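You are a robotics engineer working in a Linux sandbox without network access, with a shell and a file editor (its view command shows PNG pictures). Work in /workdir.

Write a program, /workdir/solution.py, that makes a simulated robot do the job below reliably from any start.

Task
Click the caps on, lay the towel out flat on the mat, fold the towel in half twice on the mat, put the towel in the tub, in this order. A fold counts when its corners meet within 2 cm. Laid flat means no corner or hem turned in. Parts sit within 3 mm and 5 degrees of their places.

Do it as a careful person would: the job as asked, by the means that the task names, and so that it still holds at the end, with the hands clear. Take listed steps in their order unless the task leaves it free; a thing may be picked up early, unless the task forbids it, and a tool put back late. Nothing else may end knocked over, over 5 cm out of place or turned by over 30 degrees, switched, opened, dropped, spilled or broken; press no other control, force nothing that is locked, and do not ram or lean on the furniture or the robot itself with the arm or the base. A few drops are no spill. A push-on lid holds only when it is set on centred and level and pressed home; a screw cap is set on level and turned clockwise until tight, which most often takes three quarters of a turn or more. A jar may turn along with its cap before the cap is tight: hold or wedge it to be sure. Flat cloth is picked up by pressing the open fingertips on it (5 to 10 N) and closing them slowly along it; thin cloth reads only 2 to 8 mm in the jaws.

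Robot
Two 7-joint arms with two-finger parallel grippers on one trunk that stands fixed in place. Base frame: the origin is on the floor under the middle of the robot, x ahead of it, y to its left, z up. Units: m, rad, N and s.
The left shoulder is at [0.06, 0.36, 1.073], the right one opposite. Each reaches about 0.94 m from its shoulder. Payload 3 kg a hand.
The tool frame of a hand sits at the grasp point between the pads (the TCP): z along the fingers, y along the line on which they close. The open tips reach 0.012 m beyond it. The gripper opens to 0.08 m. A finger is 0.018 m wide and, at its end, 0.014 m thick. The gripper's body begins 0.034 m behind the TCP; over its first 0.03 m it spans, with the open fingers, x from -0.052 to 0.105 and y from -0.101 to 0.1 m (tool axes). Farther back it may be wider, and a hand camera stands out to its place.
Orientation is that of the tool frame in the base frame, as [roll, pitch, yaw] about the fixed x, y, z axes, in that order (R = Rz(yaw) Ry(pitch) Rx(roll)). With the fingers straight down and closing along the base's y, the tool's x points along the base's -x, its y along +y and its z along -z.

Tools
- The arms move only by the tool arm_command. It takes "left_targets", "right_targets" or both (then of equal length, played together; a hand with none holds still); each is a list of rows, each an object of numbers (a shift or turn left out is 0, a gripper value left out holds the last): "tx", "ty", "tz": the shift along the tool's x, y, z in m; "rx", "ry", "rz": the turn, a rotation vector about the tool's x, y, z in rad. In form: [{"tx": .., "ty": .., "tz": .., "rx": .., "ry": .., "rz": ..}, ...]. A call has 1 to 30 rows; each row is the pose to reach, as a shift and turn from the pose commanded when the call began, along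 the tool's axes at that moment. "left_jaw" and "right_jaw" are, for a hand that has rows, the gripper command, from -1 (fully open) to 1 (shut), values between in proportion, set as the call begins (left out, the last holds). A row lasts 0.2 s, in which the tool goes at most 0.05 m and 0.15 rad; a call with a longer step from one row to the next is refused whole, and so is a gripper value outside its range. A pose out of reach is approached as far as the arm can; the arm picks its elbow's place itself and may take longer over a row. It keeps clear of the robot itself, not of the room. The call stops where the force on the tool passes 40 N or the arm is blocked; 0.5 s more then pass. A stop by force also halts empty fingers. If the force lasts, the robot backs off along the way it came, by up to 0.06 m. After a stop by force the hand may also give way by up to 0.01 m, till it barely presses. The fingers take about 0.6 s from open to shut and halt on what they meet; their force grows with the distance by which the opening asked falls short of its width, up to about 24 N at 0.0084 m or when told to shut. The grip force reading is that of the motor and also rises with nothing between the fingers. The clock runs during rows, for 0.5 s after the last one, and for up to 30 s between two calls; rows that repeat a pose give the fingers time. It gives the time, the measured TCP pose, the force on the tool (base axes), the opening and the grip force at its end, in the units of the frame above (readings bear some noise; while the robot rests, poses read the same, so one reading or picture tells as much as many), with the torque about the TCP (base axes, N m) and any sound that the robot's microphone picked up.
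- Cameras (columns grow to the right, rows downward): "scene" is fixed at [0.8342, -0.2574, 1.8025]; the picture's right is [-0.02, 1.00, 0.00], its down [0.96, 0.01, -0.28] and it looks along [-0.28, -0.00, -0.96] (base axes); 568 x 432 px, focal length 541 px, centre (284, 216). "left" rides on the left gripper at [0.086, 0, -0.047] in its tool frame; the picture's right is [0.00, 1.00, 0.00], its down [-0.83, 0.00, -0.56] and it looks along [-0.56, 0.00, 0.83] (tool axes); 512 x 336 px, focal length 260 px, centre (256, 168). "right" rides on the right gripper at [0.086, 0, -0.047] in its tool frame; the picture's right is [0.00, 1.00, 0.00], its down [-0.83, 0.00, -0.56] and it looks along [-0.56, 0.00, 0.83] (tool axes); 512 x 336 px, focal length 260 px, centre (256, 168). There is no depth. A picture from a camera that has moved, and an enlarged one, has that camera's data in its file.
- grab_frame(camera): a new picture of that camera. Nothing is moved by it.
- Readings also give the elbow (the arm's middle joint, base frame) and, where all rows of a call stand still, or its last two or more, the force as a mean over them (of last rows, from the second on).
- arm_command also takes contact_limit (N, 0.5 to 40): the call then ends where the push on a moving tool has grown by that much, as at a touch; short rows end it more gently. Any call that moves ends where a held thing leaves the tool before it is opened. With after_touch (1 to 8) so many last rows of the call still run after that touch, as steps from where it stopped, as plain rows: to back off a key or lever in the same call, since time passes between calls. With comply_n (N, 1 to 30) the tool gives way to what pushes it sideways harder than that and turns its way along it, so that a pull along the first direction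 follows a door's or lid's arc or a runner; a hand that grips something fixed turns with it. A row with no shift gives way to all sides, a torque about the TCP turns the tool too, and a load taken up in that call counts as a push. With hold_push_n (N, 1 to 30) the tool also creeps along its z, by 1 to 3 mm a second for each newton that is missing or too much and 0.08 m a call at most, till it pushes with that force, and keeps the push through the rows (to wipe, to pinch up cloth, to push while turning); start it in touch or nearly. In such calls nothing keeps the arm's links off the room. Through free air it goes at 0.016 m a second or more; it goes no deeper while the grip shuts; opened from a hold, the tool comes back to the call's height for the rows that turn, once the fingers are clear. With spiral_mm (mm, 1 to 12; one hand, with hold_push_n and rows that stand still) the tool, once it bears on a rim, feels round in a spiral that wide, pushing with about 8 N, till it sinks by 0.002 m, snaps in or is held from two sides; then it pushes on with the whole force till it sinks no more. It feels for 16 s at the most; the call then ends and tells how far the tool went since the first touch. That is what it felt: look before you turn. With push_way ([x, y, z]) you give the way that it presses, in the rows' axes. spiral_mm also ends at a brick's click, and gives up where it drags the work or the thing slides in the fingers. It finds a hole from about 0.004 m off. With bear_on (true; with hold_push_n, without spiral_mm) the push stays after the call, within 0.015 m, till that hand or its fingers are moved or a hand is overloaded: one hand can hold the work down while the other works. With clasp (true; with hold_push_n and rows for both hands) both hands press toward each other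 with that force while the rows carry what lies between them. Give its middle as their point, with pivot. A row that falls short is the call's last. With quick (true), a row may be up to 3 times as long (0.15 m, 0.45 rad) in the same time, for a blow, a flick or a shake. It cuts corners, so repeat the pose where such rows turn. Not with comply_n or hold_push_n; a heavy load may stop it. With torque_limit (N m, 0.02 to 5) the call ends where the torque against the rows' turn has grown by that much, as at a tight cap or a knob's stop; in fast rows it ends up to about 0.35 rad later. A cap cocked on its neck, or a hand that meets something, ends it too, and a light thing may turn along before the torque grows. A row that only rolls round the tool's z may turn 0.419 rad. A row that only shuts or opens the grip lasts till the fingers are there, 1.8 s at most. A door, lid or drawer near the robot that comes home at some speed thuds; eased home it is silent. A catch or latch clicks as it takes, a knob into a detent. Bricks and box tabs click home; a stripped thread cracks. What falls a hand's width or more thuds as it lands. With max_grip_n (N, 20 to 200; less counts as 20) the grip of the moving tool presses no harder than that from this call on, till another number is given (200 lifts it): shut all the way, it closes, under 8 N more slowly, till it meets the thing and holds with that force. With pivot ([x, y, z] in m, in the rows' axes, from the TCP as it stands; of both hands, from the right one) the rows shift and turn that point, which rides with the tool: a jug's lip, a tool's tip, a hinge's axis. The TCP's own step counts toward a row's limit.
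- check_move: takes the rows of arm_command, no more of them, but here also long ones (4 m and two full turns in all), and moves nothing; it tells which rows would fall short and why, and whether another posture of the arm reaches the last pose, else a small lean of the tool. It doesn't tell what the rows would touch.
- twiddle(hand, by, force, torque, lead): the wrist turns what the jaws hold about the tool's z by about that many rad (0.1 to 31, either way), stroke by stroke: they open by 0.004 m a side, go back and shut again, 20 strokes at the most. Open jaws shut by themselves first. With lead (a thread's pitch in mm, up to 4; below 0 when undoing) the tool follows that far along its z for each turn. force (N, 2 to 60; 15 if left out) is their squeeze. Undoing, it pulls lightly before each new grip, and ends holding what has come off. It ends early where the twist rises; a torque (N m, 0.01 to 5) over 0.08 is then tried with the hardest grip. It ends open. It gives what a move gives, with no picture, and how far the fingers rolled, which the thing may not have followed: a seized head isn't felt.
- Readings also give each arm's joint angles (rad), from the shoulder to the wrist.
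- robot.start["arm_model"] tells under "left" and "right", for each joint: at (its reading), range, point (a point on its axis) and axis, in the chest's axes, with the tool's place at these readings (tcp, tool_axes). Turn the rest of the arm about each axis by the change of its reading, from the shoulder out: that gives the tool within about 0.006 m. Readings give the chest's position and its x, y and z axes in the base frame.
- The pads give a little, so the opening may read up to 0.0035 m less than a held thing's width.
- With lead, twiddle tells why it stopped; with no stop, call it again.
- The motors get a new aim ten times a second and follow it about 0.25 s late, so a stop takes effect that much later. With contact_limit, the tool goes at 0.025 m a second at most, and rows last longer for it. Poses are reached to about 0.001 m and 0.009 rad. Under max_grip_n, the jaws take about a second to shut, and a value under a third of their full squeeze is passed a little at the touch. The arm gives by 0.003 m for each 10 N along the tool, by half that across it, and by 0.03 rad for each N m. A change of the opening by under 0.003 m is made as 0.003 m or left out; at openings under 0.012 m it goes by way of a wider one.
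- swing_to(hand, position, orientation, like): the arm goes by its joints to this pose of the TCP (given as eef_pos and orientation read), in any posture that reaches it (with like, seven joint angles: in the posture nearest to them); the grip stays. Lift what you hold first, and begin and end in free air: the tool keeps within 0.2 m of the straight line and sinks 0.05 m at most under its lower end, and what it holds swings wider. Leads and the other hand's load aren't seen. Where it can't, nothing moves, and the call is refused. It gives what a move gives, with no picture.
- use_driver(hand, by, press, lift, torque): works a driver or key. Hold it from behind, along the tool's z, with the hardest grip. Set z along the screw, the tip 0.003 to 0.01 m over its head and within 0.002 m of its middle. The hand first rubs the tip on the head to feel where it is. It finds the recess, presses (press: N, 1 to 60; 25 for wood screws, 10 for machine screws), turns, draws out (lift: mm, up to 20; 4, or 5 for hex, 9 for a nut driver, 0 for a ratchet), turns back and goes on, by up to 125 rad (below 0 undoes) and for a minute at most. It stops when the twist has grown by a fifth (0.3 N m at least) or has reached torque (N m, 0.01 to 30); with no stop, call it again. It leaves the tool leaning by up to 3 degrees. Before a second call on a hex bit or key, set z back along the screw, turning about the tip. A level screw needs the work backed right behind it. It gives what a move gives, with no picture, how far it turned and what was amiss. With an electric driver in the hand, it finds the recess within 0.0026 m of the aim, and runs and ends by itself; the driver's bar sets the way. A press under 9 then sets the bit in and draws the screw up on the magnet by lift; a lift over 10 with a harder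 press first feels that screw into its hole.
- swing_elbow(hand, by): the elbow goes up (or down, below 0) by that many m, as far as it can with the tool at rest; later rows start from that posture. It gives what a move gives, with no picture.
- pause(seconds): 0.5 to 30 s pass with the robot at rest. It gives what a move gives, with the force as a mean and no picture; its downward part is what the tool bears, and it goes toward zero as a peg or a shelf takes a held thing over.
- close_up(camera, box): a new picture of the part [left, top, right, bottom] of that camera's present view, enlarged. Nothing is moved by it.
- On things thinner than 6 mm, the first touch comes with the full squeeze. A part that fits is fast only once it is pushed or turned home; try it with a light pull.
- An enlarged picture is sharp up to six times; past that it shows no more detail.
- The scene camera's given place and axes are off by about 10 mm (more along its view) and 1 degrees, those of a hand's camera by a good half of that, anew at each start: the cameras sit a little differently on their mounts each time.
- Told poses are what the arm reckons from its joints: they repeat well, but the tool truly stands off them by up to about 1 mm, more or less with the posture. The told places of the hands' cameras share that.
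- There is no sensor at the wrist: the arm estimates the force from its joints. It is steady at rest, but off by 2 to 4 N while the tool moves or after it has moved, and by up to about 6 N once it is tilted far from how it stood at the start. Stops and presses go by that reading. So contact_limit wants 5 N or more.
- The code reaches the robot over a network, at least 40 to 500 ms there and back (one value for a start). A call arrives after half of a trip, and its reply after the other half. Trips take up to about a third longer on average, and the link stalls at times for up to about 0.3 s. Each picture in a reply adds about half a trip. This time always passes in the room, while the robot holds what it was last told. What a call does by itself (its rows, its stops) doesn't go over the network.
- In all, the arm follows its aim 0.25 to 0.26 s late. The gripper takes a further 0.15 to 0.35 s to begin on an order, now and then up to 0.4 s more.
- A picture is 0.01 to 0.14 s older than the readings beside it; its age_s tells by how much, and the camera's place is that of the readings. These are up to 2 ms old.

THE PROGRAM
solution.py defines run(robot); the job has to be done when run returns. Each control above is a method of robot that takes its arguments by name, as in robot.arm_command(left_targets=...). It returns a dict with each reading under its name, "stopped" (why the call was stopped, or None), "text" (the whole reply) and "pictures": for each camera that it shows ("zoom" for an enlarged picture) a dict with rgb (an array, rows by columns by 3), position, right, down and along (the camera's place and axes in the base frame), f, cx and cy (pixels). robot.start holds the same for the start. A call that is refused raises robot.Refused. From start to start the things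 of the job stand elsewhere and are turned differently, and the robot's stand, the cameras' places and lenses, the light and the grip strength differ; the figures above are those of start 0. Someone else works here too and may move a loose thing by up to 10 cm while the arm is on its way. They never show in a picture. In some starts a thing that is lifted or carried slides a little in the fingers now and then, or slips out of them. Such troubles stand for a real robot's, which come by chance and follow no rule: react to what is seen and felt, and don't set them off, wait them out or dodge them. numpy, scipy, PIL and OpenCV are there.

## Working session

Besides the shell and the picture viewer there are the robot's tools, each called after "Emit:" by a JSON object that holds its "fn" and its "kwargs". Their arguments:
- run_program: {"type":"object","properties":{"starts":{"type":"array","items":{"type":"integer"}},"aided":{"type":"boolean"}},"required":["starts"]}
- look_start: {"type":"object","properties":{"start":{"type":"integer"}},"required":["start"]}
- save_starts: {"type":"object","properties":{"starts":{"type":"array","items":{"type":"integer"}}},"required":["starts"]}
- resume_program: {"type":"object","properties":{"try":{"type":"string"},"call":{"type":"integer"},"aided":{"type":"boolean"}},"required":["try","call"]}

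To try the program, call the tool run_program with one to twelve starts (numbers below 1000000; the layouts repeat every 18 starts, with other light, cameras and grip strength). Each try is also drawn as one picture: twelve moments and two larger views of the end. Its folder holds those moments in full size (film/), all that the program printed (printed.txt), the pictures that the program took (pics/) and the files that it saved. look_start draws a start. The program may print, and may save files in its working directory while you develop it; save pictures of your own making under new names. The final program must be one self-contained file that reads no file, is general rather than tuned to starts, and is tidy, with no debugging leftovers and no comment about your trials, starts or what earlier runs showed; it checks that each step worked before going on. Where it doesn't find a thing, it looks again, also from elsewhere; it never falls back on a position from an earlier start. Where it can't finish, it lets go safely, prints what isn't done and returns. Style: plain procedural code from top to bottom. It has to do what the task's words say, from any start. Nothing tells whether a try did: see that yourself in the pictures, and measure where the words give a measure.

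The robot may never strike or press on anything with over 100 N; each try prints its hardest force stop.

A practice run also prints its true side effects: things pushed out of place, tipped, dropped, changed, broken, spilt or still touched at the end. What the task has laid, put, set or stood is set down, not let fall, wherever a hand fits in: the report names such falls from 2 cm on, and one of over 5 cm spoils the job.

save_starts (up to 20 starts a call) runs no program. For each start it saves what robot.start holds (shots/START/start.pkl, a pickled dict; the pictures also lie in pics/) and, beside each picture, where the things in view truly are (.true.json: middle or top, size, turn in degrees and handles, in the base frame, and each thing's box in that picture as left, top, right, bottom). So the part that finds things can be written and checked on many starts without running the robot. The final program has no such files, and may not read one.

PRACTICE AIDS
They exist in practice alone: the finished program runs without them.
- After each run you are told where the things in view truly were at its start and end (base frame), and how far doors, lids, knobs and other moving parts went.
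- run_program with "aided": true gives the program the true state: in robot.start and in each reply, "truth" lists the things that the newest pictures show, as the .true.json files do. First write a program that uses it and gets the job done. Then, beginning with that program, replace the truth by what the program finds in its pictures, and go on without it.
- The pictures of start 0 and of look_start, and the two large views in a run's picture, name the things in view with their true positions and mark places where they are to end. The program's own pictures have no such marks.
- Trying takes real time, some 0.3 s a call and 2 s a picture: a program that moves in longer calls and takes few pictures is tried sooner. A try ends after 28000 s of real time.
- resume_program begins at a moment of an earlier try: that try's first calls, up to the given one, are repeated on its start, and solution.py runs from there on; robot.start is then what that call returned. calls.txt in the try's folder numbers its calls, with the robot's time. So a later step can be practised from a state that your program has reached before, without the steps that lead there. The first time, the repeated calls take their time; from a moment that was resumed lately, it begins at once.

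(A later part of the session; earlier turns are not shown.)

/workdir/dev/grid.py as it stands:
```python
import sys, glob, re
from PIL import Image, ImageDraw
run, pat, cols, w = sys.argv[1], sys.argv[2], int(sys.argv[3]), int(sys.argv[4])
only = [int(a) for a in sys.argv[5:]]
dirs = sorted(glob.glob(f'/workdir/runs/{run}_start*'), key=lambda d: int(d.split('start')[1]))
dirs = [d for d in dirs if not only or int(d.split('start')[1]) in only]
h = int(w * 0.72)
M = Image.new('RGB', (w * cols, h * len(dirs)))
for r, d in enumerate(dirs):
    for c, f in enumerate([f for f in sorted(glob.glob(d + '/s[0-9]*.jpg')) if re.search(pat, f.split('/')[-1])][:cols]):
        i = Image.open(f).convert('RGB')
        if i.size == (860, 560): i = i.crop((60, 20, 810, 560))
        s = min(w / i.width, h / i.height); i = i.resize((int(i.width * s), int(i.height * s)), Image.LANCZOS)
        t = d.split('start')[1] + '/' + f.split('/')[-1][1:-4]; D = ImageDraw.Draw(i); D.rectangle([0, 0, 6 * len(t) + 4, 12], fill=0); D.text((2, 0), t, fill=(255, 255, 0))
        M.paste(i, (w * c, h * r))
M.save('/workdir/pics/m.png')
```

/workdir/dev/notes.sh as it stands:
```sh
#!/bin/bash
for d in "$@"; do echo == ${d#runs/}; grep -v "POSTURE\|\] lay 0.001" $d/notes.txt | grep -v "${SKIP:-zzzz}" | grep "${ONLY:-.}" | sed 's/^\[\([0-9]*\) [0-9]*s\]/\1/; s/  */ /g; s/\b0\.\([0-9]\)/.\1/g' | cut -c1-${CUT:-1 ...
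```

```bash
cd /workdir && CUT=150 dev/notes.sh runs/049_start{0,4,14}
```

```text
== 049_start0
0 inside .028 extra .002 tilt .15 at .045
2 tub [-.1 .32] .0005655 ([-.1 .324])
9 SEEN .271 [127. 135. 189. 186.] [222. 235.] [19. 10. 24. 20.] (188,388:69) (57,228:0) (91,338:0) (50,266:0) (238,281:0) (107,202:0) (58,310:0) (188,
9 true (105,282,1) (74,214,16) (89,257,37) (192,392,1) open .28
16 ODD row 1 (left hand): the force on the tool passed its limit at 40 
17 pinch X [5. 3.] 0 lean0.2 l z2.6 F1.2 gap2.4 
23 SEEN .557 [191. 188. 313. 324.] [330. 407.] [37. 17. 35. 76.] (-80,-53:86) (97,280:0) (119,248:0) (40,-7:0) (-107,120:0)
23 true (-12,90,2) (-83,-56,2) (29,135,2) (128,288,15) open .55
23 pair (4,1) ((1.876,-1.999),(0,<x=(-.1,.14) y=.08 lean=0 back=0 length=.2 slack=0>))
30 ridge 1.5 r z3.0 F3.9 gap11.2 
31 hang .316
39 SEEN .515 [277. 189. 215. 330.] [402. 250.] [33. 22. 10. 41.] (154,-101:0) (-71,86:71) (143,215:2) (96,-88:0) (112,228:0)
39 true (-74,85,2) (98,-94,2) (-25,31,2) (142,257,15) open .5
39 pair (1,10) ((-1.574,-.01157),(0,<x=(.18,-.145) y=.0006731 lean=0 back=1 length=.265 slack=.01>))
47 pinch X [ 0. -3.] 0 lean0.0 r z1.6 F0.5 gap2.4 
52 hang .271
65 SEEN .931 [274. 277. 278. 292.] [391. 401.] [ 0. 5. 1. 12.] 
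65 true (-161,-130,3) (122,-132,5) (124,159,2) (-158,149,2) open .92
73 stroke l y-2.3 l0.1 F[ 3. -2. 4.] r y0.8 l0.0 F[-1. 3. 6.]
74 drawn 0
86 SEEN .961 [283. 278. 283. 291.] [405. 398.] [3. 3. 1. 6.] 
86 true (-158,-131,3) (130,-139,6) (125,159,2) (-163,160,2) open .97
94 stroke l y-.8 l0.4 F[-3. -1. 5.] r y2.4 l0.0 F[4. 2. 4.]
95 drawn 1
104 SEEN .986 [289. 284. 286. 292.] [405. 409.] [0. 4. 1. 6.] 
104 true (-164,-139,5) (126,-138,5) (125,158,2) (-167,155,2) open .98
104 fold plan (2,2) (([-1.558 -.001 .1 ],[ 1.601 -0. 0. ]),(0,(.1,0)))
113 ridge 1.5 l z3.7 F2.8 gap2.4 
113 ridge 1.5 r z3.1 F4.4 gap2.4 
117 ODD ['left hand out of reach, approached as far as the arm can: row 1 (row 1: the arm is stret
129 strip ([-.027 .144],[-.027 -.146]) (-.004314,-.006258)
129 true strip (-30,-147,5) (-26,-144,3) (-22,151,3) (-29,147,3) open .49
129 dist (5,298,294,295,291,8)
137 stroke l y-1.6 l0.1 F[4. 1. 4.] r y1.6 l0.0 F[ 3. -1. 5.]
153 strip ([-.039 .139],[-.036 -.142]) (.0007053,.001347)
153 true strip (-39,-144,5) (-26,-144,2) (-22,151,2) (-41,142,2) open .49
153 dist (13,295,286,295,286,21)
161 stroke l y-1.6 l0.0 F[-2. -3. 4.] r y1.6 l0.0 F[-4. 4. 8.]
174 strip ([-.028 .144],[-.027 -.146]) (-.003586,-.003995)
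174 true strip (-30,-147,4) (-26,-144,2) (-22,151,2) (-30,147,2) open .5
174 dist (5,298,294,295,291,8)
178 scoop down r z3.3 F6.1 gap49.6 
182 scooped r z3.1 F5.7 gap6.5 
183 true scoop (-12,-141,2) (-13,-138,2) (-22,151,3) (-32,140,3) open .46
183 dist (3,292,281,289,278,14)
186 true landed (-22,90,34) (-20,85,12) (-22,151,3) (-32,140,3) open .24
186 dist (22,68,59,66,57,14)
198 true FOLD2 (-25,154,13) (-25,138,18) (-22,151,2) (-32,142,2) open .26
198 dist (16,11,17,20,17,13)
198 sides [.152 .145 .143 .149]
199 shift [-.002 .001]
200 tub [-.1 .321] .006307 ([-.1 .324])
200 tub plan 10 ([ 2.305 -0. 0. ],(0,0))
207 pinch X [-5. 4.] 0 lean0.0 r z1.5 F0.9 gap3.1 
209 true stack (-16,146,42) (-12,141,37) (-18,146,16) (-15,144,8) open .23
209 dist (8,26,34,22,29,8)
211 tub [-.1 .32] .008959 ([-.1 .324])
211 true hung (-81,304,282) (-72,282,285) (-83,304,256) (-80,302,249) open .13
211 dist (23,26,33,38,41,7)
225 true TUB (-162,384,25) (-164,360,30) (-163,373,12) (-156,375,8) open .23
225 dist (24,17,20,22,27,8)
225 sides [.121 .137 .148 .147]
== 049_start4
0 inside .028 extra .002 tilt .45 at 0
2 tub [-.1 .32] .001531 ([-.101 .325])
9 SEEN .263 [136. 136. 180. 167.] [211. 229.] [18. 9. 13. 22.] (180,385:74) (82,198:0) (47,235:0) (135,361:0) (87,346:0) (216,270:0) (58,333:0) (46,27
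9 true (97,287,1) (77,212,3) (64,239,19) (178,388,1) open .28
16 pinch X [-0. 2.] 0 lean0.0 l z0.2 F1.7 gap2.3 
22 SEEN .588 [193. 249. 347. 224.] [253. 437.] [31. 27. 45. 16.] (116,370:0) (-13,7:82) (169,240:0) (-70,156:0) (105,70:0)
22 true (53,162,2) (-15,5,4) (52,208,1) (124,389,18) open .57
22 pair (4,1) ((2.037,-1.9),(0,<x=(-.1,.14) y=.08 lean=0 back=0 length=.2 slack=0>))
29 ODD row 1 (right hand): the force on the tool passed its limit at 40 
30 ridge 1.5 r z3.4 F4.7 gap2.3 
31 hang .333
39 SEEN .547 [274. 264. 272. 264.] [380. 380.] [ 7. 8. 14. 157.] (148,235:0) (152,-106:2) (96,-123:39) (-64,74:64) (155,211:0)
39 true (-67,76,8) (93,-124,7) (-19,25,2) (140,258,21) open .52
39 pair (1,10) ((-1.573,-.1283),(0,<x=(.18,-.145) y=0 lean=0 back=1 length=.265 slack=.01>))
47 pinch X [ 2. -2.] 0 lean0.0 r z2.1 F-.5 gap2.3 
51 hang .274
64 SEEN .929 [268. 294. 290. 272.] [408. 385.] [4. 4. 4. 7.] 
64 true (-158,-140,10) (124,-149,5) (126,149,4) (-158,140,4) open .91
72 stroke l y-.8 l0.4 F[-1. -1. 1.] r y-.8 l0.0 F[ 2. 8. 23.]
73 drawn 1
85 SEEN .938 [275. 291. 284. 273.] [391. 404.] [1. 2. 1. 2.] 
85 true (-159,-153,2) (115,-148,3) (127,147,3) (-160,136,6) open .92
93 ODD row 13 (right hand): the force on the tool passed its limit at 4 
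93 stroke l y-2.4 l0.0 F[ 0. -1. 0.] r y0.8 l0.1 F[ 2. -1. 1.]
94 drawn 0
106 SEEN .997 [289. 291. 292. 292.] [417. 406.] [17. 0. 4. 2.] 
106 true (-171,-141,2) (116,-149,4) (115,150,5) (-166,131,2) open .99
114 ODD row 11 (right hand): the force on the tool passed its limit at 4 
114 stroke l y-.8 l0.2 F[-4. -0. 2.] r y-.8 l0.0 F[-0. -2. -1.]
115 drawn 1
124 SEEN 1.010 [291. 294. 293. 293.] [416. 411.] [18. 1. 3. 1.] 
124 true (-177,-139,2) (117,-148,5) (118,152,4) (-166,131,2) open 1.0
132 stroke l y-2.4 l0.0 F[ 1. -1. 2.] r y0.8 l0.0 F[1. 2. 3.]
133 drawn 0
145 SEEN 1.007 [291. 293. 293. 291.] [416. 409.] [17. 0. 2. 1.] 
145 true (-177,-139,2) (117,-148,3) (117,151,4) (-166,131,2) open 1.0
153 ODD row 11 (right hand): the force on the tool passed its limit at 4 
153 stroke l y-.8 l0.2 F[ 0. -0. 0.] r y-.8 l0.0 F[ 0. -1. 4.]
154 drawn 1
166 SEEN 1.008 [291. 293. 292. 291.] [416. 409.] [17. 1. 3. 1.] 
166 true (-178,-139,2) (117,-148,3) (118,151,4) (-166,131,2) open 1.0
166 pair (1,10) ((1.195,-.8316),(0,<x=(-.2,.12) y=0 lean=0 back=1 length=.265 slack=.01>))
174 pinch X [2. 3.] 0 lean0.6 l z4.1 F1.1 gap1.6 
182 pinch X [ 1. -1.] 0 lean0.0 r z1.8 F0.6 gap2.0 
185 hang .288
201 SEEN .991 [294. 283. 287. 293.] [407. 411.] [9. 2. 6. 6.] 
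201 true (-158,-145,2) (126,-138,3) (131,148,15) (-155,144,2) open .98
209 stroke l y-2.3 l0.0 F[-0. -2. 3.] r y0.8 l0.0 F[-4. 4. 7.]
210 drawn 0
222 SEEN 1.003 [293. 285. 288. 296.] [413. 409.] [7. 2. 5. 2.] 
222 true (-157,-145,2) (137,-140,2) (131,149,13) (-157,148,2) open .99
230 ODD row 10 (right hand): the force on the tool passed its limit at 4 
230 stroke l y-.8 l0.4 F[-1. 0. 3.] r y-.8 l0.0 F[-0. -0. 1.]
231 drawn 1
240 true last (-157,-145,2) (137,-140,2) (134,152,8) (-157,148,2) open .99
240 UNFINISHED the towel does not lie flat
== 049_start14
17 calibrated
17 inside .014 extra .006 tilt .15 at 0
19 tub [-.101 .321] -.0001699 ([-.1 .325])
30 SEEN .271 [167. 213. 126. 146.] [236. 228.] [ 2. 19. 15. 39.] (143,448:80) (178,250:0) (246,399:29) (101,252:0) (96,371:0) (76,292:0) (66,327:0) (1
30 true (124,323,1) (118,260,16) (126,274,28) (142,451,1) open .26
37 pinch X [-2. 3.] 0 lean0.0 l z1.2 F0.4 gap2.4 
43 SEEN .461 [380. 354. 160. 165.] [390. 413.] [114. 7. 75. 26.] (122,320:0) (-50,-16:79) (-13,232:0) (-89,169:0) (-48,203:0) (30,6:0) (-31,210:0) (12
43 true (-3,148,2) (-52,-18,2) (31,123,2) (135,341,19) open .45
43 pair (4,1) ((1.878,-2.187),(0,<x=(-.1,.14) y=.08 lean=0 back=0 length=.2 slack=0>))
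50 ridge 1.5 r z3.2 F7.7 gap3.2 
51 hang .330
59 SEEN .556 [255. 301. 275. 270.] [411. 364.] [ 7. 10. 14. 173.] (164,-91:0) (143,229:0) (-67,70:73) (88,-106:0) (156,215:0)
59 true (-70,71,2) (86,-107,3) (-5,11,2) (140,255,20) open .52
59 pair (1,10) ((-1.568,-.09411),(0,<x=(.18,-.145) y=0 lean=0 back=1 length=.265 slack=.01>))
67 pinch X [-1. -2.] 0 lean0.0 r z1.6 F1.0 gap2.4 
70 hang .275
83 SEEN .921 [264. 276. 295. 276.] [404. 382.] [5. 7. 4. 5.] 
83 true (-154,-139,8) (130,-143,6) (124,150,5) (-157,137,3) open .91
91 stroke l y-.8 l0.0 F[-2. -4. 4.] r y2.3 l0.0 F[2. 3. 4.]
92 drawn 1
104 SEEN .974 [269. 296. 291. 288.] [390. 418.] [7. 2. 1. 1.] 
104 true (-161,-155,2) (130,-142,6) (130,152,9) (-156,136,4) open .96
112 stroke l y-2.3 l0.1 F[ 4. -5. 5.] r y0.8 l0.0 F[-4. 2. 5.]
113 drawn 0
125 SEEN .977 [293. 284. 293. 280.] [417. 395.] [23. 2. 0. 2.] 
125 true (-168,-138,2) (123,-131,5) (106,157,9) (-169,135,2) open .96
133 stroke l y-.7 l0.0 F[-2. -4. 5.] r y2.4 l0.0 F[2. 4. 6.]
134 drawn 1
146 SEEN 1.010 [292. 292. 294. 289.] [407. 418.] [18. 0. 1. 3.] 
146 true (-173,-144,2) (123,-131,5) (115,164,9) (-170,134,2) open .99
154 stroke l y-2.3 l0.1 F[ 5. -3. 7.] r y0.8 l0.0 F[-6. 4. 9.]
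155 drawn 0
170 SEEN 1.012 [294. 291. 293. 290.] [417. 410.] [21. 1. 0. 2.] 
170 true (-173,-140,2) (123,-131,5) (109,164,8) (-171,136,2) open .99
178 stroke l y-.7 l0.0 F[-2. -2. 6.] r y2.4 l0.0 F[2. 5. 6.]
179 drawn 1
191 SEEN 1.021 [293. 295. 295. 292.] [414. 416.] [21. 0. 1. 2.] 
191 true (-174,-141,2) (123,-130,5) (111,166,9) (-171,137,2) open 1.0
191 pair (10,10) ((-2.307,2.392),(0,<x=(-.2,.12) y=0 lean=0 back=1 length=.265 slack=.01>))
199 pinch X [-5. -2.] 0 lean0.0 l z3.7 F3.7 gap2.5 
207 pinch X [-1. 10.] 0 lean0.0 r z3.1 F3.2 gap0.0 
213 pinch X [ 1. 11.] 4 lean0.0 r z1.5 F0.9 gap1.9 
217 hang .279
230 SEEN 1.026 [294. 290. 297. 293.] [417. 413.] [10. 2. 1. 1.] 
230 true (-166,-148,2) (126,-148,18) (133,136,11) (-155,143,11) open .98
238 stroke l y-.8 l0.0 F[-3. -2. 5.] r y2.3 l0.0 F[3. 4. 7.]
239 drawn 1
251 SEEN 1.024 [294. 290. 295. 293.] [415. 414.] [10. 1. 0. 1.] 
251 true (-167,-149,2) (126,-148,18) (136,138,7) (-154,142,12) open .99
259 stroke l y-2.4 l0.1 F[ 3. -2. 6.] r y0.8 l0.0 F[-2. 2. 3.]
260 drawn 0
269 true last (-167,-149,2) (131,-153,9) (136,138,7) (-159,149,6) open .99
269 UNFINISHED the towel does not lie flat
```

```bash
cd /workdir && python3 dev/grid.py 049 'flat|last' 5 380 4 14 16 12
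```

```text
(no output)
```

View /workdir/pics/m.png

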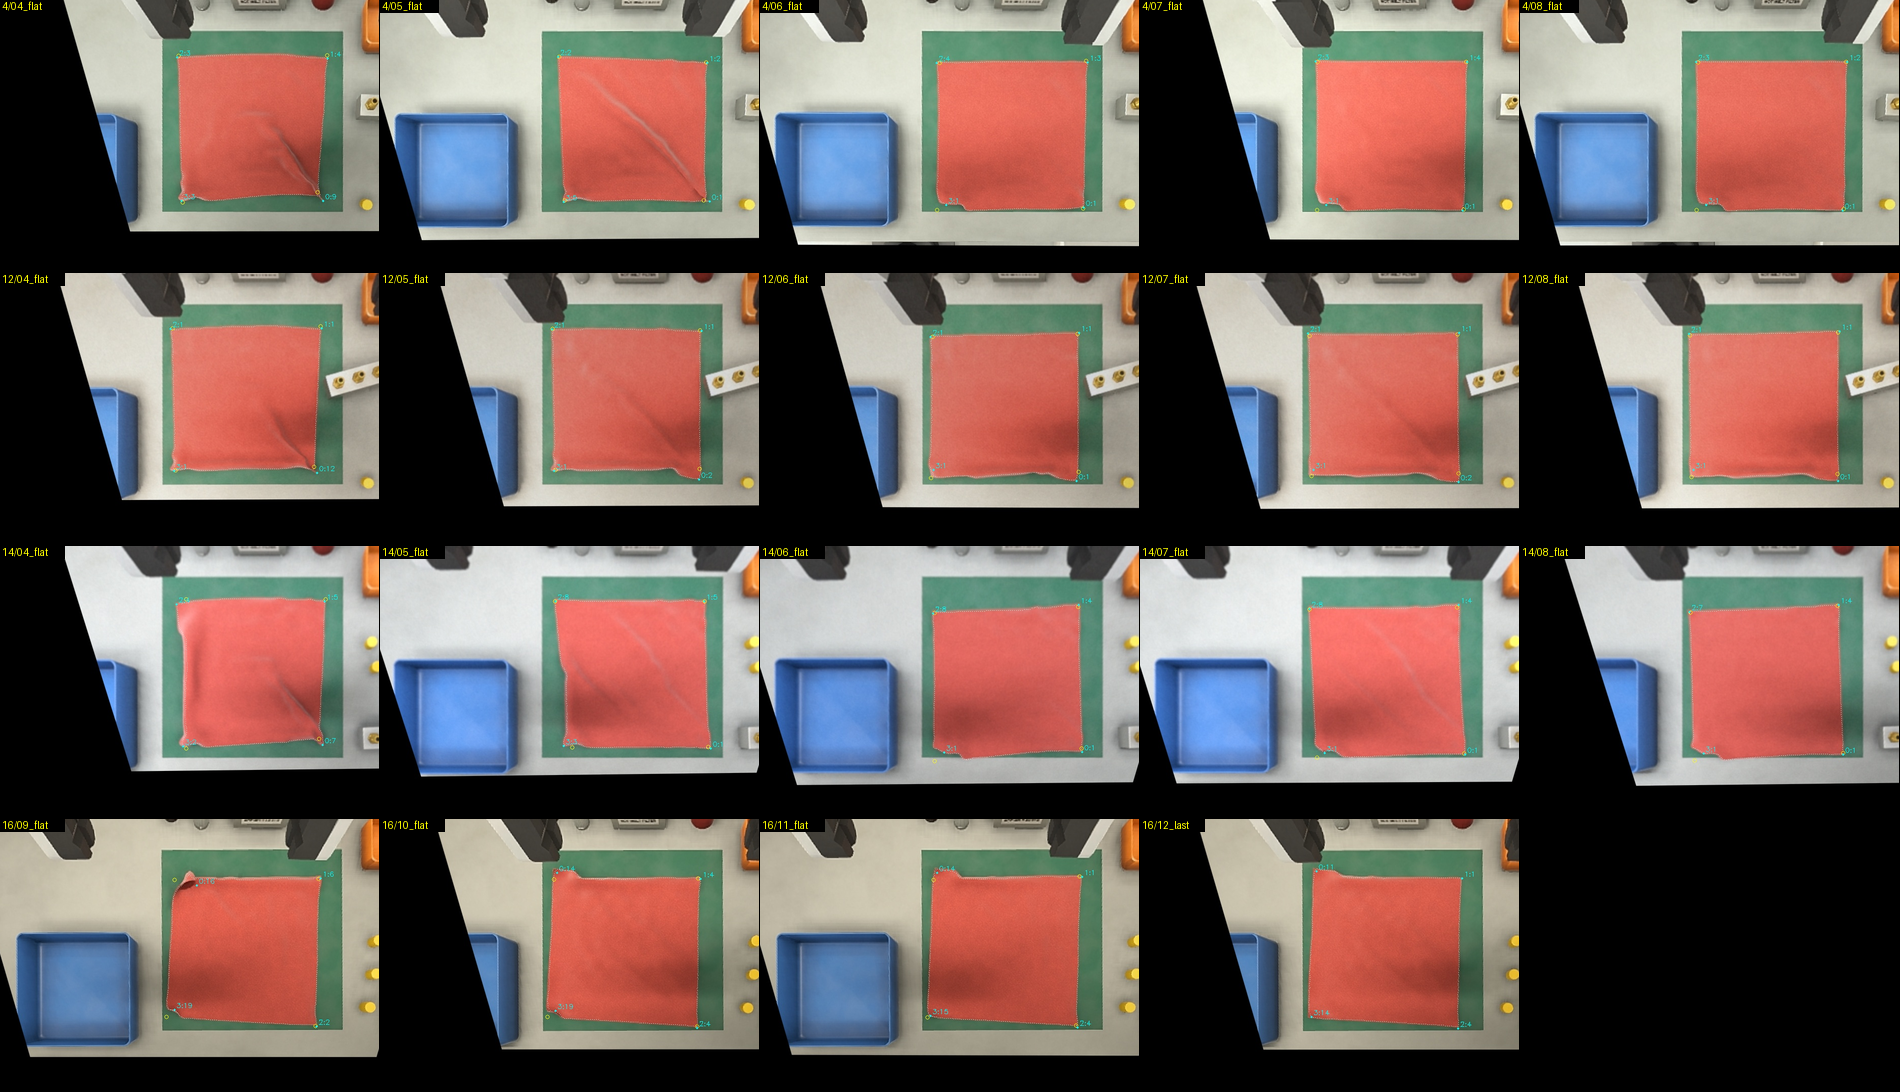

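```bash
cd /workdir && SKIP='pair\|ODD\|\] tub \[\|drawn' CUT=105 dev/notes.sh runs/049_start{1,2,13,11} | grep -v "SEEN \.[2-7]"
```

```text
== 049_start1
0 inside .028 extra .006 tilt .45 at 0
9 true (119,307,1) (126,248,40) (129,244,34) (140,431,1) open .28
16 pinch X [3. 3.] 0 lean0.0 l z0.5 F0.9 gap2.3 
22 true (-4,132,2) (-81,3,2) (45,155,2) (137,340,14) open .36
29 ridge 1.5 r z3.3 F5.0 gap2.5 
30 hang .325
38 true (-73,73,2) (80,-104,2) (-22,21,2) (139,256,16) open .51
46 pinch X [ 0. -1.] 0 lean0.0 r z2.0 F1.5 gap2.3 
50 hang .278
63 SEEN .946 [272. 296. 279. 285.] [404. 396.] [1. 5. 3. 8.] 
63 true (-157,-135,10) (133,-147,2) (130,152,2) (-160,140,3) open .94
71 stroke l y-.8 l0.0 F[-5. -1. 6.] r y2.4 l0.0 F[6. 3. 4.]
84 SEEN .989 [285. 293. 287. 290.] [401. 415.] [0. 3. 3. 3.] 
84 true (-166,-150,3) (128,-146,2) (133,151,2) (-160,140,5) open .96
92 stroke l y-2.4 l0.0 F[ 2. -5. 7.] r y0.8 l0.2 F[-2. 3. 8.]
102 SEEN .993 [292. 286. 291. 288.] [417. 401.] [13. 1. 1. 2.] 
102 true (-169,-138,2) (126,-142,2) (121,153,2) (-170,141,2) open .98
110 stroke l y-.8 l0.0 F[-6. -3. 4.] r y2.4 l0.0 F[6. 6. 9.]
120 SEEN 1.019 [293. 294. 294. 292.] [413. 416.] [12. 2. 1. 1.] 
120 true (-172,-141,2) (126,-140,2) (127,158,2) (-168,142,2) open 1.0
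128 stroke l y-2.4 l0.0 F[ 2. -4. 6.] r y0.8 l0.1 F[-5. 2. 12.]
138 SEEN 1.009 [293. 291. 295. 290.] [418. 408.] [18. 1. 0. 2.] 
138 true (-172,-137,2) (125,-137,2) (121,159,2) (-170,142,2) open .98
146 stroke l y-.8 l0.0 F[-6. -2. 7.] r y2.4 l0.0 F[3. 3. 7.]
156 SEEN 1.019 [295. 292. 294. 292.] [414. 415.] [15. 1. 0. 0.] 
156 true (-174,-139,2) (124,-137,2) (123,160,2) (-170,142,2) open .99
164 pinch X [3. 2.] 0 lean0.0 l z1.5 F1.4 gap2.5 
172 pinch X [3. 3.] 0 lean0.1 r z4.3 F-.1 gap0.0 
178 pinch X [3. 3.] 4 lean0.1 r z4.1 F4.2 gap2.5 
181 hang .271
197 SEEN .951 [297. 272. 285. 280.] [405. 397.] [8. 5. 5. 6.] 
197 true (-146,-163,2) (139,-136,14) (128,139,9) (-162,130,8) open .93
205 stroke l y-.7 l0.0 F[-2. -3. 2.] r y2.4 l0.0 F[ 3. -2. -0.]
218 SEEN .936 [285. 282. 281. 274.] [388. 405.] [4. 4. 1. 2.] 
218 true (-140,-156,3) (144,-124,13) (123,140,2) (-146,132,7) open .92
226 stroke l y-2.3 l0.0 F[ 2. -3. 4.] r y0.4 l0.0 F[-3. 3. 8.]
239 true last (-130,-155,2) (150,-125,2) (123,140,2) (-149,135,3) open .95
239 UNFINISHED the towel does not lie flat
== 049_start2
0 inside .014 extra .002 tilt .3 at .045
9 true (104,385,1) (115,318,17) (93,330,23) (126,514,1) open .26
16 pinch X [-0. -0.] 0 lean0.0 l z0.5 F-.9 gap2.5 
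22 true (77,210,11) (-25,29,2) (60,156,2) (123,382,36) open .52
29 ridge 1.5 r z2.8 F5.2 gap2.5 
30 hang .318
38 true (-71,91,2) (83,-100,2) (-24,24,2) (141,240,35) open .51
48 true (-71,91,2) (83,-100,2) (-24,24,2) (156,248,18) open .52
56 pinch X [-16. -10.] 0 lean0.2 l z2.1 F-.2 gap2.5 
64 pinch X [2. 7.] 0 lean0.0 r z1.6 F1.3 gap2.1 
69 hang .249
82 SEEN .821 [259. 250. 279. 275.] [393. 358.] [1. 9. 4. 6.] 
82 true (-142,-98,3) (133,-83,3) (104,145,2) (-167,174,16) open .81
90 stroke l y-.8 l0.0 F[-4. -5. 7.] r y-.8 l0.0 F[5. 6. 9.]
106 true (-141,-105,2) (111,-73,3) (101,147,2) (-166,162,6) open .77
114 pinch X [-3. 1.] 0 lean0.4 l z4.1 F0.3 gap1.7 
122 pinch X [-4. 7.] 0 lean0.2 r z3.1 F0.6 gap3.4 
127 hang .264
143 SEEN .891 [268. 285. 307. 245.] [391. 388.] [11. 26. 1. 4.] 
143 true (-171,-118,15) (99,-133,3) (127,150,2) (-168,144,5) open .89
151 stroke l y-.8 l0.0 F[-5. -3. 5.] r y-.8 l0.0 F[ 6. 5. 10.]
161 SEEN .867 [256. 281. 289. 252.] [371. 389.] [ 2. 11. 5. 1.] 
161 true (-166,-123,2) (107,-123,3) (132,145,2) (-154,145,4) open .86
169 stroke l y-2.4 l0.2 F[ 2. -3. 4.] r y0.8 l0.0 F[-6. 5. 11.]
179 SEEN .970 [279. 287. 307. 272.] [410. 399.] [ 6. 14. 7. 0.] 
179 true (-166,-122,2) (112,-128,3) (125,152,2) (-171,166,3) open .95
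187 stroke l y-.8 l0.0 F[-4. -4. 4.] r y-.8 l0.0 F[4. 3. 7.]
197 SEEN .910 [274. 278. 277. 273.] [381. 399.] [ 1. 11. 1. 0.] 
197 true (-159,-106,2) (116,-114,3) (127,154,2) (-147,169,3) open .89
205 stroke l y-2.4 l0.6 F[ 0. -3. 5.] r y0.7 l0.0 F[-1. 3. 6.]
218 SEEN 1.001 [293. 289. 295. 287.] [412. 410.] [ 3. 16. 2. 1.] 
218 true (-165,-112,2) (123,-120,3) (129,154,2) (-161,182,3) open .98
226 stroke l y-.8 l0.0 F[-2. -1. 5.] r y-.8 l0.0 F[-2. -0. 21.]
239 true last (-167,-108,2) (125,-112,3) (130,154,2) (-152,183,2) open .95
239 UNFINISHED the towel does not lie flat
== 049_start13
0 inside .028 extra .006 tilt .15 at .045
9 true (104,332,1) (87,273,27) (105,266,18) (173,456,1) open .31
16 pinch X [0. 2.] 0 lean0.0 l z0.5 F1.0 gap2.4 
22 true (24,186,2) (-109,19,2) (22,169,2) (137,343,22) open .46
29 ridge 1.5 r z2.9 F2.9 gap2.4 
30 hang .326
38 true (-73,75,2) (85,-110,2) (-20,24,2) (140,257,21) open .52
46 pinch X [-1. 2.] 0 lean0.0 r z1.4 F-1.0 gap2.4 
49 hang .271
65 SEEN .932 [268. 292. 276. 286.] [403. 390.] [2. 3. 2. 8.] 
65 true (-154,-119,18) (129,-126,2) (126,168,9) (-159,166,7) open .93
73 stroke l y-.8 l0.0 F[-4. -4. 6.] r y2.3 l0.0 F[1. 2. 5.]
83 SEEN .971 [283. 292. 277. 289.] [390. 417.] [3. 1. 2. 2.] 
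83 true (-174,-123,6) (116,-127,2) (128,168,11) (-159,165,7) open .96
91 stroke l y-2.4 l0.4 F[ 5. -6. 5.] r y0.7 l0.1 F[-2. 1. 4.]
101 SEEN .947 [292. 274. 288. 278.] [413. 387.] [20. 2. 2. 3.] 
101 true (-179,-102,8) (107,-113,2) (103,169,11) (-173,175,2) open .93
109 stroke l y-.8 l0.0 F[-4. -3. 5.] r y2.3 l0.0 F[3. 2. 5.]
119 SEEN .995 [292. 288. 293. 284.] [401. 416.] [10. 0. 1. 4.] 
119 true (-182,-105,6) (108,-112,2) (119,181,11) (-169,180,7) open .98
127 stroke l y-2.4 l0.4 F[ 4. -4. 5.] r y0.7 l0.0 F[-4. 1. 4.]
140 SEEN .989 [294. 284. 292. 286.] [414. 403.] [22. 0. 2. 2.] 
140 true (-183,-95,8) (107,-109,2) (109,181,10) (-168,183,2) open .97
148 stroke l y-.8 l0.0 F[-4. -3. 4.] r y2.3 l0.0 F[2. 4. 6.]
158 SEEN 1.008 [293. 290. 294. 288.] [409. 414.] [19. 0. 1. 3.] 
158 true (-187,-98,5) (108,-109,2) (117,186,9) (-167,183,2) open .99
166 pinch X [-7. 1.] 0 lean0.0 l z3.3 F2.6 gap2.4 
174 pinch X [0. 0.] 0 lean0.1 r z4.0 F-.4 gap0.0 
180 pinch X [0. 0.] 4 lean0.1 r z2.0 F-1.1 gap0.0 
186 pinch X [0. 0.] 8 lean0.1 r z2.0 F6.2 gap0.0 
191 SEEN .865 [303. 262. 267. 300.] [408. 390.] [22. 60. 5. 7.] 
191 true (-182,-98,5) (113,-84,2) (116,187,17) (-163,187,2) open .93
199 pinch X [1. 0.] 0 lean0.0 r z1.2 F1.0 gap1.8 
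204 hang .267
220 SEEN .830 [178. 292. 294. 294.] [336. 404.] [ 3. 27. 10. 5.] 
220 true (119,-92,3) (-165,-98,19) (-160,183,12) (70,186,3) open .82
228 pinch X [-3. -6.] 0 lean0.1 l z3.9 F-.7 gap2.8 
236 pinch X [4. 5.] 0 lean0.0 r z3.7 F1.9 gap10.1 
242 hang .253
255 true last (111,-132,9) (-175,-110,11) (-178,160,14) (105,156,10) open .92
255 UNFINISHED the towel does not lie flat
== 049_start11
0 inside .028 extra .002 tilt .3 at 0
9 true (120,321,1) (110,273,17) (123,254,14) (145,444,1) open .28
16 pinch X [-2. 3.] 0 lean0.0 l z2.9 F-1.2 gap2.4 
22 true (7,150,12) (-85,4,2) (24,152,2) (138,342,18) open .47
29 ridge 1.5 r z3.3 F4.3 gap9.8 
30 hang .322
38 true (-72,70,2) (82,-77,6) (-27,31,2) (139,254,17) open .49
46 pinch X [-2. 2.] 0 lean0.0 r z1.4 F-.4 gap2.4 
50 hang .275
63 SEEN .882 [259. 282. 283. 281.] [399. 382.] [ 6. 13. 3. 7.] 
63 true (-161,-132,10) (128,-148,9) (115,145,2) (-151,145,2) open .89
71 stroke l y-.8 l0.0 F[-4. -4. 4.] r y2.3 l0.0 F[4. 4. 8.]
81 SEEN .906 [275. 281. 275. 283.] [380. 406.] [ 1. 1. 13. 1.] 
81 true (-171,-133,2) (112,-150,9) (117,137,2) (-158,131,2) open .89
89 stroke l y-2.4 l0.0 F[ 1. -3. 2.] r y0.8 l0.0 F[-0. 2. 4.]
102 SEEN .965 [284. 281. 289. 282.] [410. 394.] [3. 3. 6. 1.] 
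102 true (-176,-142,3) (119,-156,8) (118,138,2) (-172,142,2) open .96
110 stroke l y-.8 l0.0 F[-2. -4. 4.] r y2.4 l0.0 F[1. 1. 4.]
120 SEEN .959 [280. 288. 289. 278.] [397. 406.] [3. 1. 5. 1.] 
120 true (-182,-143,2) (110,-156,8) (119,136,2) (-172,133,2) open .94
128 stroke l y-2.4 l0.0 F[ 2. -2. 5.] r y0.8 l0.0 F[-0. 1. 3.]
138 SEEN .992 [291. 289. 292. 282.] [412. 404.] [4. 1. 5. 0.] 
138 true (-180,-147,2) (115,-159,8) (119,136,2) (-175,136,2) open .97
146 stroke l y-.8 l0.0 F[-4. -4. 4.] r y2.4 l0.0 F[2. 2. 6.]
156 SEEN .979 [286. 288. 293. 280.] [405. 405.] [3. 0. 4. 1.] 
156 true (-185,-145,2) (106,-161,7) (117,131,2) (-176,131,2) open .96
164 pinch X [5. 1.] 0 lean0.0 l z2.2 F-.7 gap3.8 
172 pinch X [ 1. 11.] 0 lean0.1 r z6.8 F5.9 gap5.2 
176 hang .298
177 CARRY FAILED None
190 true (-47,-119,2) (-54,-79,63) (-30,-128,2) (-16,-63,2) open .23
198 pinch X [ 2. -1.] 0 lean0.0 r z3.5 F3.5 gap3.6 
211 true (49,211,11) (-12,26,4) (-43,29,2) (81,151,13) open .31
219 pinch X [-1. 0.] 0 lean0.0 l z2.1 F0.0 gap3.6 
226 true last (31,145,2) (124,326,12) (135,338,21) (11,124,12) open .26
226 UNFINISHED the towel does not lie flat
```

```bash
cd /workdir && python3 dev/grid.py 049 'flat|last' 5 380 1 2 13 11
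```

```text
(no output)
```

View /workdir/pics/m.png

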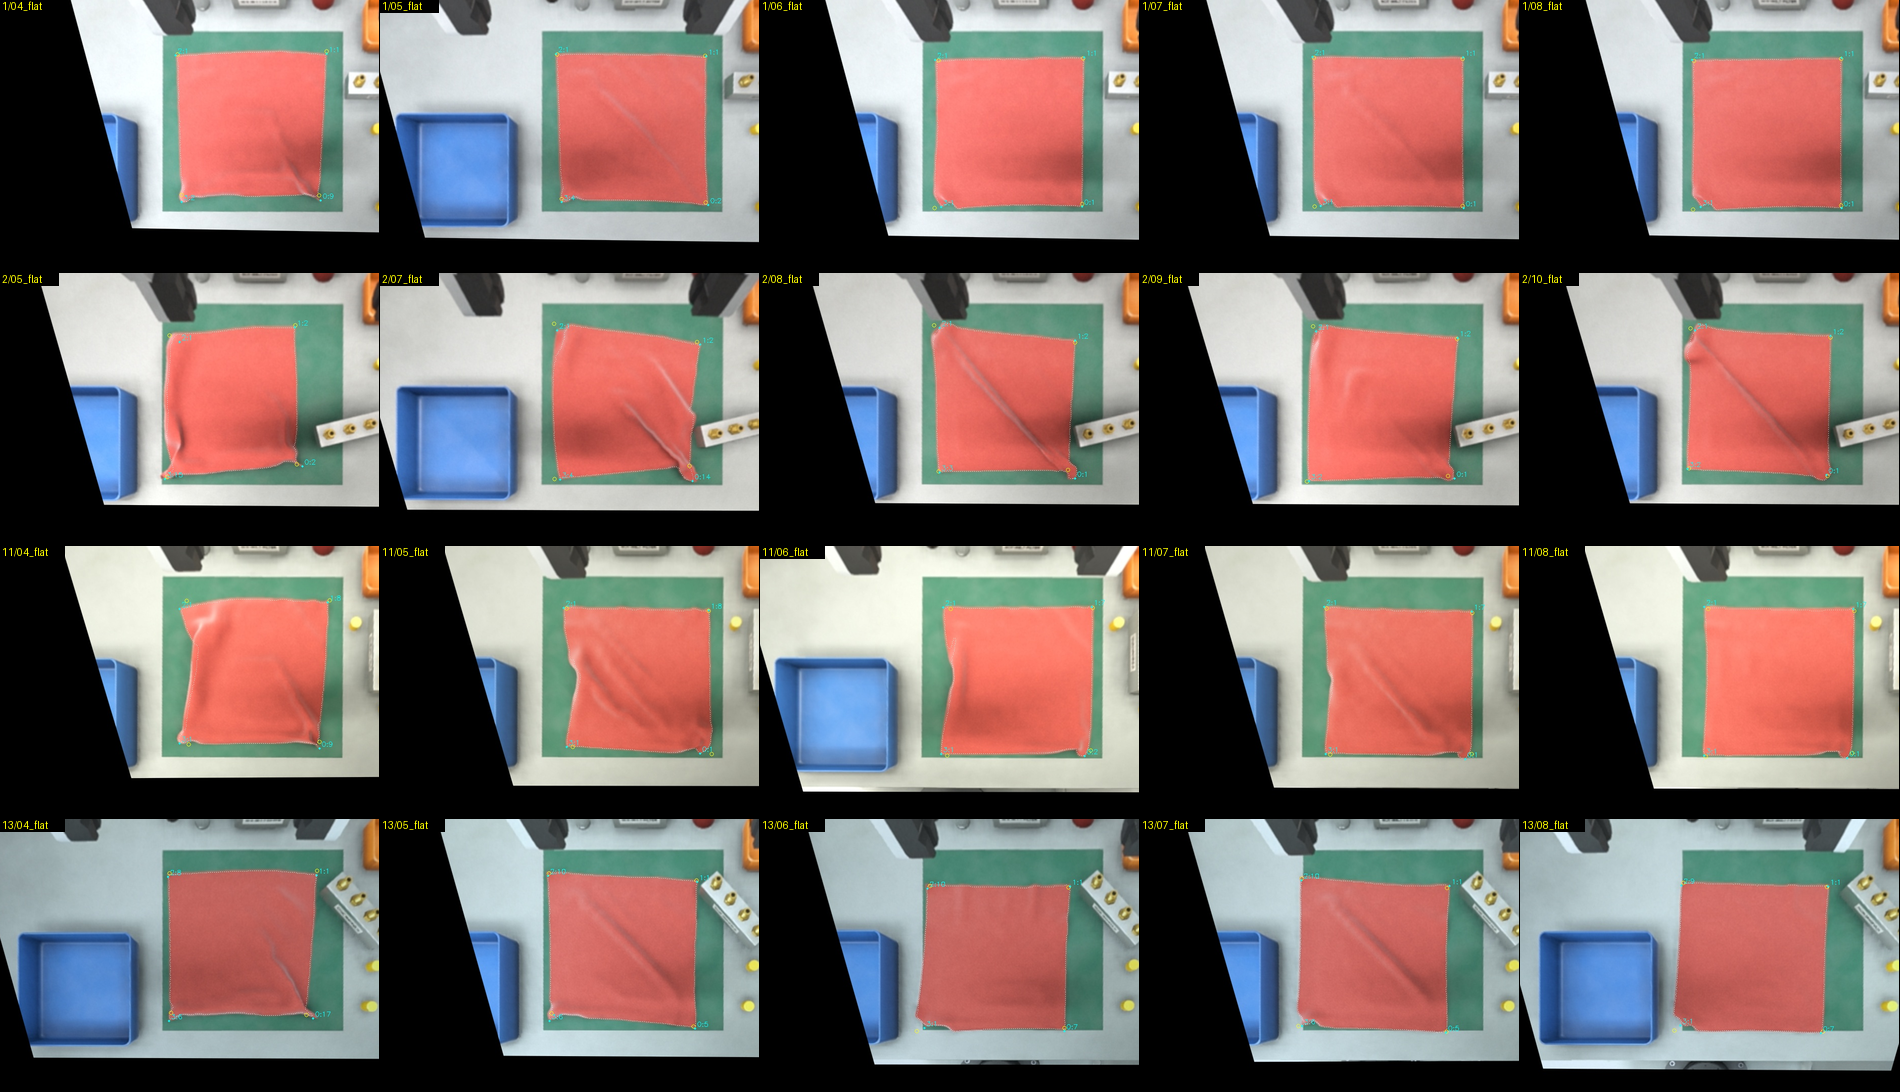

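```bash
cd /workdir && SKIP='pair\|ODD\|\] tub \[\|drawn\|stroke' CUT=105 dev/notes.sh runs/049_start{6,8,10} | grep -v "SEEN \.[2-7]\|open \.[2-5].*xx" | grep -v "pinch X\|hang \."
```

```text
== 049_start6
0 inside .014 extra .006 tilt .3 at .045
9 true (111,369,1) (72,302,8) (105,355,25) (201,453,1) open .28
22 true (34,152,2) (2,10,3) (38,194,1) (123,393,23) open .48
29 ridge 1.5 r z3.4 F3.8 gap2.6 
38 true (-72,76,2) (80,-100,2) (-26,22,2) (141,253,23) open .51
66 SEEN .929 [270. 292. 273. 286.] [400. 393.] [3. 4. 2. 8.] 
66 true (-148,-140,5) (131,-149,2) (131,149,2) (-154,143,7) open .92
84 SEEN .951 [276. 292. 279. 287.] [392. 410.] [ 4. 1. 10. 4.] 
84 true (-148,-151,2) (120,-152,3) (129,143,2) (-158,134,4) open .94
105 SEEN 1.002 [289. 293. 293. 288.] [418. 404.] [1. 1. 8. 3.] 
105 true (-157,-147,2) (122,-154,2) (122,145,2) (-175,147,2) open .98
105 fold plan (1,2) (([-1.582 .001 .1 ],[1.545 0. 0. ]),(0,(.02,0)))
114 ridge 1.5 l z3.9 F4.9 gap2.2 
114 ridge 1.5 r z2.9 F4.2 gap0.0 
118 ridge 3.0 r z3.6 F-.5 gap11.8 
137 strip ([-.112 .143],[-.098 -.143]) (.002093,-.001717)
137 true strip (-98,-144,6) (-98,-146,2) (-111,142,2) (-112,146,3) open .5
137 dist (4,286,290,288,292,4)
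158 strip ([-.124 .138],[-.099 -.143]) (.002995,-.008351)
158 true strip (-99,-146,4) (-98,-146,2) (-111,142,2) (-125,141,3) open .5
158 dist (2,288,288,288,288,14)
182 strip ([-.123 .14 ],[-.104 -.141]) (.002483,-.005488)
182 true strip (-103,-146,4) (-98,-146,2) (-111,142,2) (-125,141,2) open .5
182 dist (5,288,287,288,288,14)
206 strip ([-.117 .143],[-.11 -.145]) (.00225,-.0004203)
206 true strip (-111,-145,6) (-98,-146,2) (-111,142,2) (-118,147,2) open .52
206 dist (13,287,292,288,293,8)
210 scoop down r z3.4 F8.5 gap49.6 
214 scooped r z3.2 F5.4 gap4.1 
215 true scoop (-99,-143,5) (-75,-139,3) (-111,142,2) (-117,147,2) open .47
215 dist (24,285,290,283,289,7)
218 true landed (-118,92,27) (-94,82,17) (-111,142,2) (-117,147,2) open .27
218 dist (27,56,60,64,70,7)
230 true FOLD2 (-116,148,15) (-98,133,20) (-111,142,2) (-118,147,2) open .27
230 dist (23,15,13,23,30,8)
230 sides [.152 .147 .146 .157]
231 shift [-.008 .004]
231 at [.003 .072]
247 true SLID2 (-114,150,14) (-101,136,19) (-111,142,2) (-115,149,2) open .27
247 dist (19,14,12,20,25,8)
247 sides [.154 .149 .142 .15 ]
249 tub plan 10 ([ 2.329 -0. 0. ],(0,0))
258 true stack (-107,149,34) (-96,134,40) (-105,139,9) (-112,146,17) open .25
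258 dist (19,27,17,32,30,12)
260 true hung (-81,311,275) (-30,258,29) (-81,300,252) (-88,308,258) open .11
260 dist (256,25,18,232,241,12)
274 true TUB (-153,405,21) (-63,251,7) (-161,379,5) (-171,399,5) open .27
274 dist (178,31,24,161,183,22)
274 sides [.179 .185 .145 .15 ]
== 049_start8
0 inside .028 extra .006 tilt .3 at 0
9 true (81,290,1) (46,230,15) (64,228,13) (144,390,1) open .28
22 true (58,158,2) (-22,8,2) (66,170,2) (125,391,21) open .59
29 ridge 1.5 r z2.5 F3.8 gap11.2 
38 true (-67,77,8) (96,-108,8) (-20,24,2) (139,259,20) open .52
62 SEEN .979 [281. 294. 284. 290.] [403. 409.] [2. 3. 3. 1.] 
62 true (-148,-138,17) (143,-133,6) (126,164,2) (-161,139,8) open .96
80 SEEN .999 [294. 288. 290. 289.] [417. 404.] [11. 1. 5. 1.] 
80 true (-156,-133,15) (137,-124,6) (113,170,2) (-178,139,2) open .99
98 SEEN 1.013 [294. 291. 291. 292.] [413. 413.] [8. 2. 2. 0.] 
98 true (-162,-140,12) (134,-126,6) (115,171,2) (-179,138,2) open .99
98 fold plan (1,2) (([-1.518 -.005 .1 ],[ 1.631 -0. 0. ]),(0,(.1,.016)))
107 ridge 1.5 l z3.4 F3.3 gap2.5 
107 ridge 1.5 r z2.8 F3.7 gap2.5 
123 strip ([-.03 .163],[-.031 -.126]) (.0003828,-9.169e-05)
123 true strip (-30,-126,15) (-28,-132,2) (-31,166,2) (-32,160,10) open .51
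123 dist (14,292,286,298,292,10)
144 strip ([-.04 .157],[-.03 -.128]) (.002296,-.007248)
144 true strip (-33,-117,18) (-28,-132,2) (-31,166,2) (-43,154,8) open .51
144 dist (22,283,271,298,286,18)
165 strip ([-.041 .156],[-.039 -.114]) (.004628,-.001899)
165 true strip (-36,-113,18) (-28,-132,2) (-31,166,2) (-43,154,6) open .51
165 dist (26,279,267,298,286,17)
189 strip ([-.033 .162],[-.039 -.119]) (.004015,-.0008629)
189 true strip (-39,-118,17) (-28,-132,2) (-31,166,2) (-36,161,2) open .51
189 dist (23,284,279,298,293,7)
193 scoop down r z2.7 F4.6 gap49.6 
197 scooped r z2.9 F6.8 gap4.7 
198 true scoop (-32,-97,28) (-6,-125,2) (-31,166,2) (-36,160,9) open .47
198 dist (46,264,257,292,286,10)
201 true landed (25,148,11) (-8,96,20) (-31,166,2) (-36,160,9) open .27
201 dist (62,59,62,75,70,10)
213 true FOLD2 (20,151,7) (-15,155,34) (-31,166,2) (-36,160,10) open .27
213 dist (44,53,56,37,32,11)
213 sides [.149 .152 .146 .15 ]
214 shift [-.036 .01 ]
214 at [.039 .092]
230 true SLID2 (2,155,7) (-53,152,31) (-31,166,2) (-45,161,7) open .26
230 dist (60,35,47,39,26,15)
230 sides [.155 .145 .13 .156]
232 tub plan 10 ([ 2.37 -.072 .07 ],(0,0))
241 true stack (-15,135,14) (-40,158,25) (-35,159,4) (-40,157,11) open .22
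241 dist (35,32,33,21,14,8)
243 true hung (-64,285,257) (-90,309,265) (-79,308,238) (-89,308,250) open .12
243 dist (36,33,34,29,15,15)
257 true TUB (-132,364,17) (-164,381,12) (-161,371,5) (-164,377,5) open .22
257 dist (36,32,36,12,8,6)
257 sides [.115 .17 .142 .126]
== 049_start10
0 inside .014 extra .006 tilt .45 at .045
12 true (82,286,1) (70,211,4) (71,226,9) (162,392,1) open .29
25 true (-10,126,2) (-97,14,4) (17,193,1) (138,341,16) open .47
32 ridge 1.5 r z3.1 F4.7 gap10.4 
41 true (-72,74,2) (91,-92,2) (-28,32,2) (142,254,14) open .51
69 SEEN .962 [276. 295. 296. 274.] [413. 394.] [8. 3. 1. 5.] 
69 true (-157,-113,6) (127,-119,7) (128,179,4) (-161,167,2) open .95
87 SEEN .984 [283. 294. 293. 281.] [405. 409.] [5. 3. 0. 1.] 
87 true (-169,-114,2) (124,-118,9) (128,179,4) (-161,167,2) open .96
111 SEEN 1.000 [287. 294. 296. 283.] [414. 406.] [2. 2. 1. 2.] 
111 true (-168,-113,3) (128,-120,4) (126,179,4) (-170,170,2) open .98
111 fold plan (1,2) (([-1.548 0. -0. ],[-1.572 -0. -0. ]),(0,(-.02,.033)))
120 ridge 1.5 l z2.8 F4.3 gap2.5 
120 ridge 1.5 r z3.0 F7.2 gap2.5 
136 strip ([-.149 .18 ],[-.148 -.111]) (-.001834,.000259)
136 true strip (-152,-111,3) (-148,-114,2) (-148,184,2) (-150,182,3) open .51
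136 dist (5,295,293,298,296,3)
157 strip ([-.159 .177],[-.156 -.109]) (.002751,.001641)
157 true strip (-162,-108,5) (-148,-114,2) (-148,184,2) (-161,178,2) open .5
157 dist (15,292,286,298,292,14)
178 strip ([-.151 .18 ],[-.151 -.111]) (.0008423,.001577)
178 true strip (-155,-111,3) (-148,-114,2) (-148,184,2) (-153,182,2) open .5
178 dist (7,295,293,298,296,5)
182 scoop down r z3.1 F5.9 gap50.0 
186 scooped r z3.0 F7.0 gap6.1 
187 true scoop (-137,-108,19) (-131,-110,2) (-148,184,2) (-153,180,3) open .46
187 dist (18,292,288,294,290,6)
190 true landed (-148,140,34) (-139,113,9) (-148,184,2) (-153,180,3) open .27
190 dist (37,54,50,71,68,6)
202 true FOLD2 (-151,180,15) (-148,173,24) (-148,184,2) (-153,180,3) open .27
202 dist (11,13,12,24,22,6)
202 sides [.145 .145 .144 .152]
203 shift [-.001 .006]
204 tub plan 6 ([ 2.359 -.284 .282],(0,0))
214 true stack (-146,173,33) (-135,164,33) (-154,176,8) (-148,179,18) open .21
214 dist (14,26,16,33,24,12)
216 true hung (-92,314,266) (-81,301,267) (-159,279,37) (-93,310,245) open .13
216 dist (17,241,21,243,26,220)
230 true TUB (-158,387,12) (-151,381,24) (-176,260,8) (-163,379,5) open .2
230 dist (15,128,11,124,22,119)
230 sides [.106 .16 .152 .124]
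```

```bash
cd /workdir && python3 dev/grid.py 049 'scoop|landed|fold2|slid2|stack|tub' 7 280 0 6 8 10
```

```text
(no output)
```

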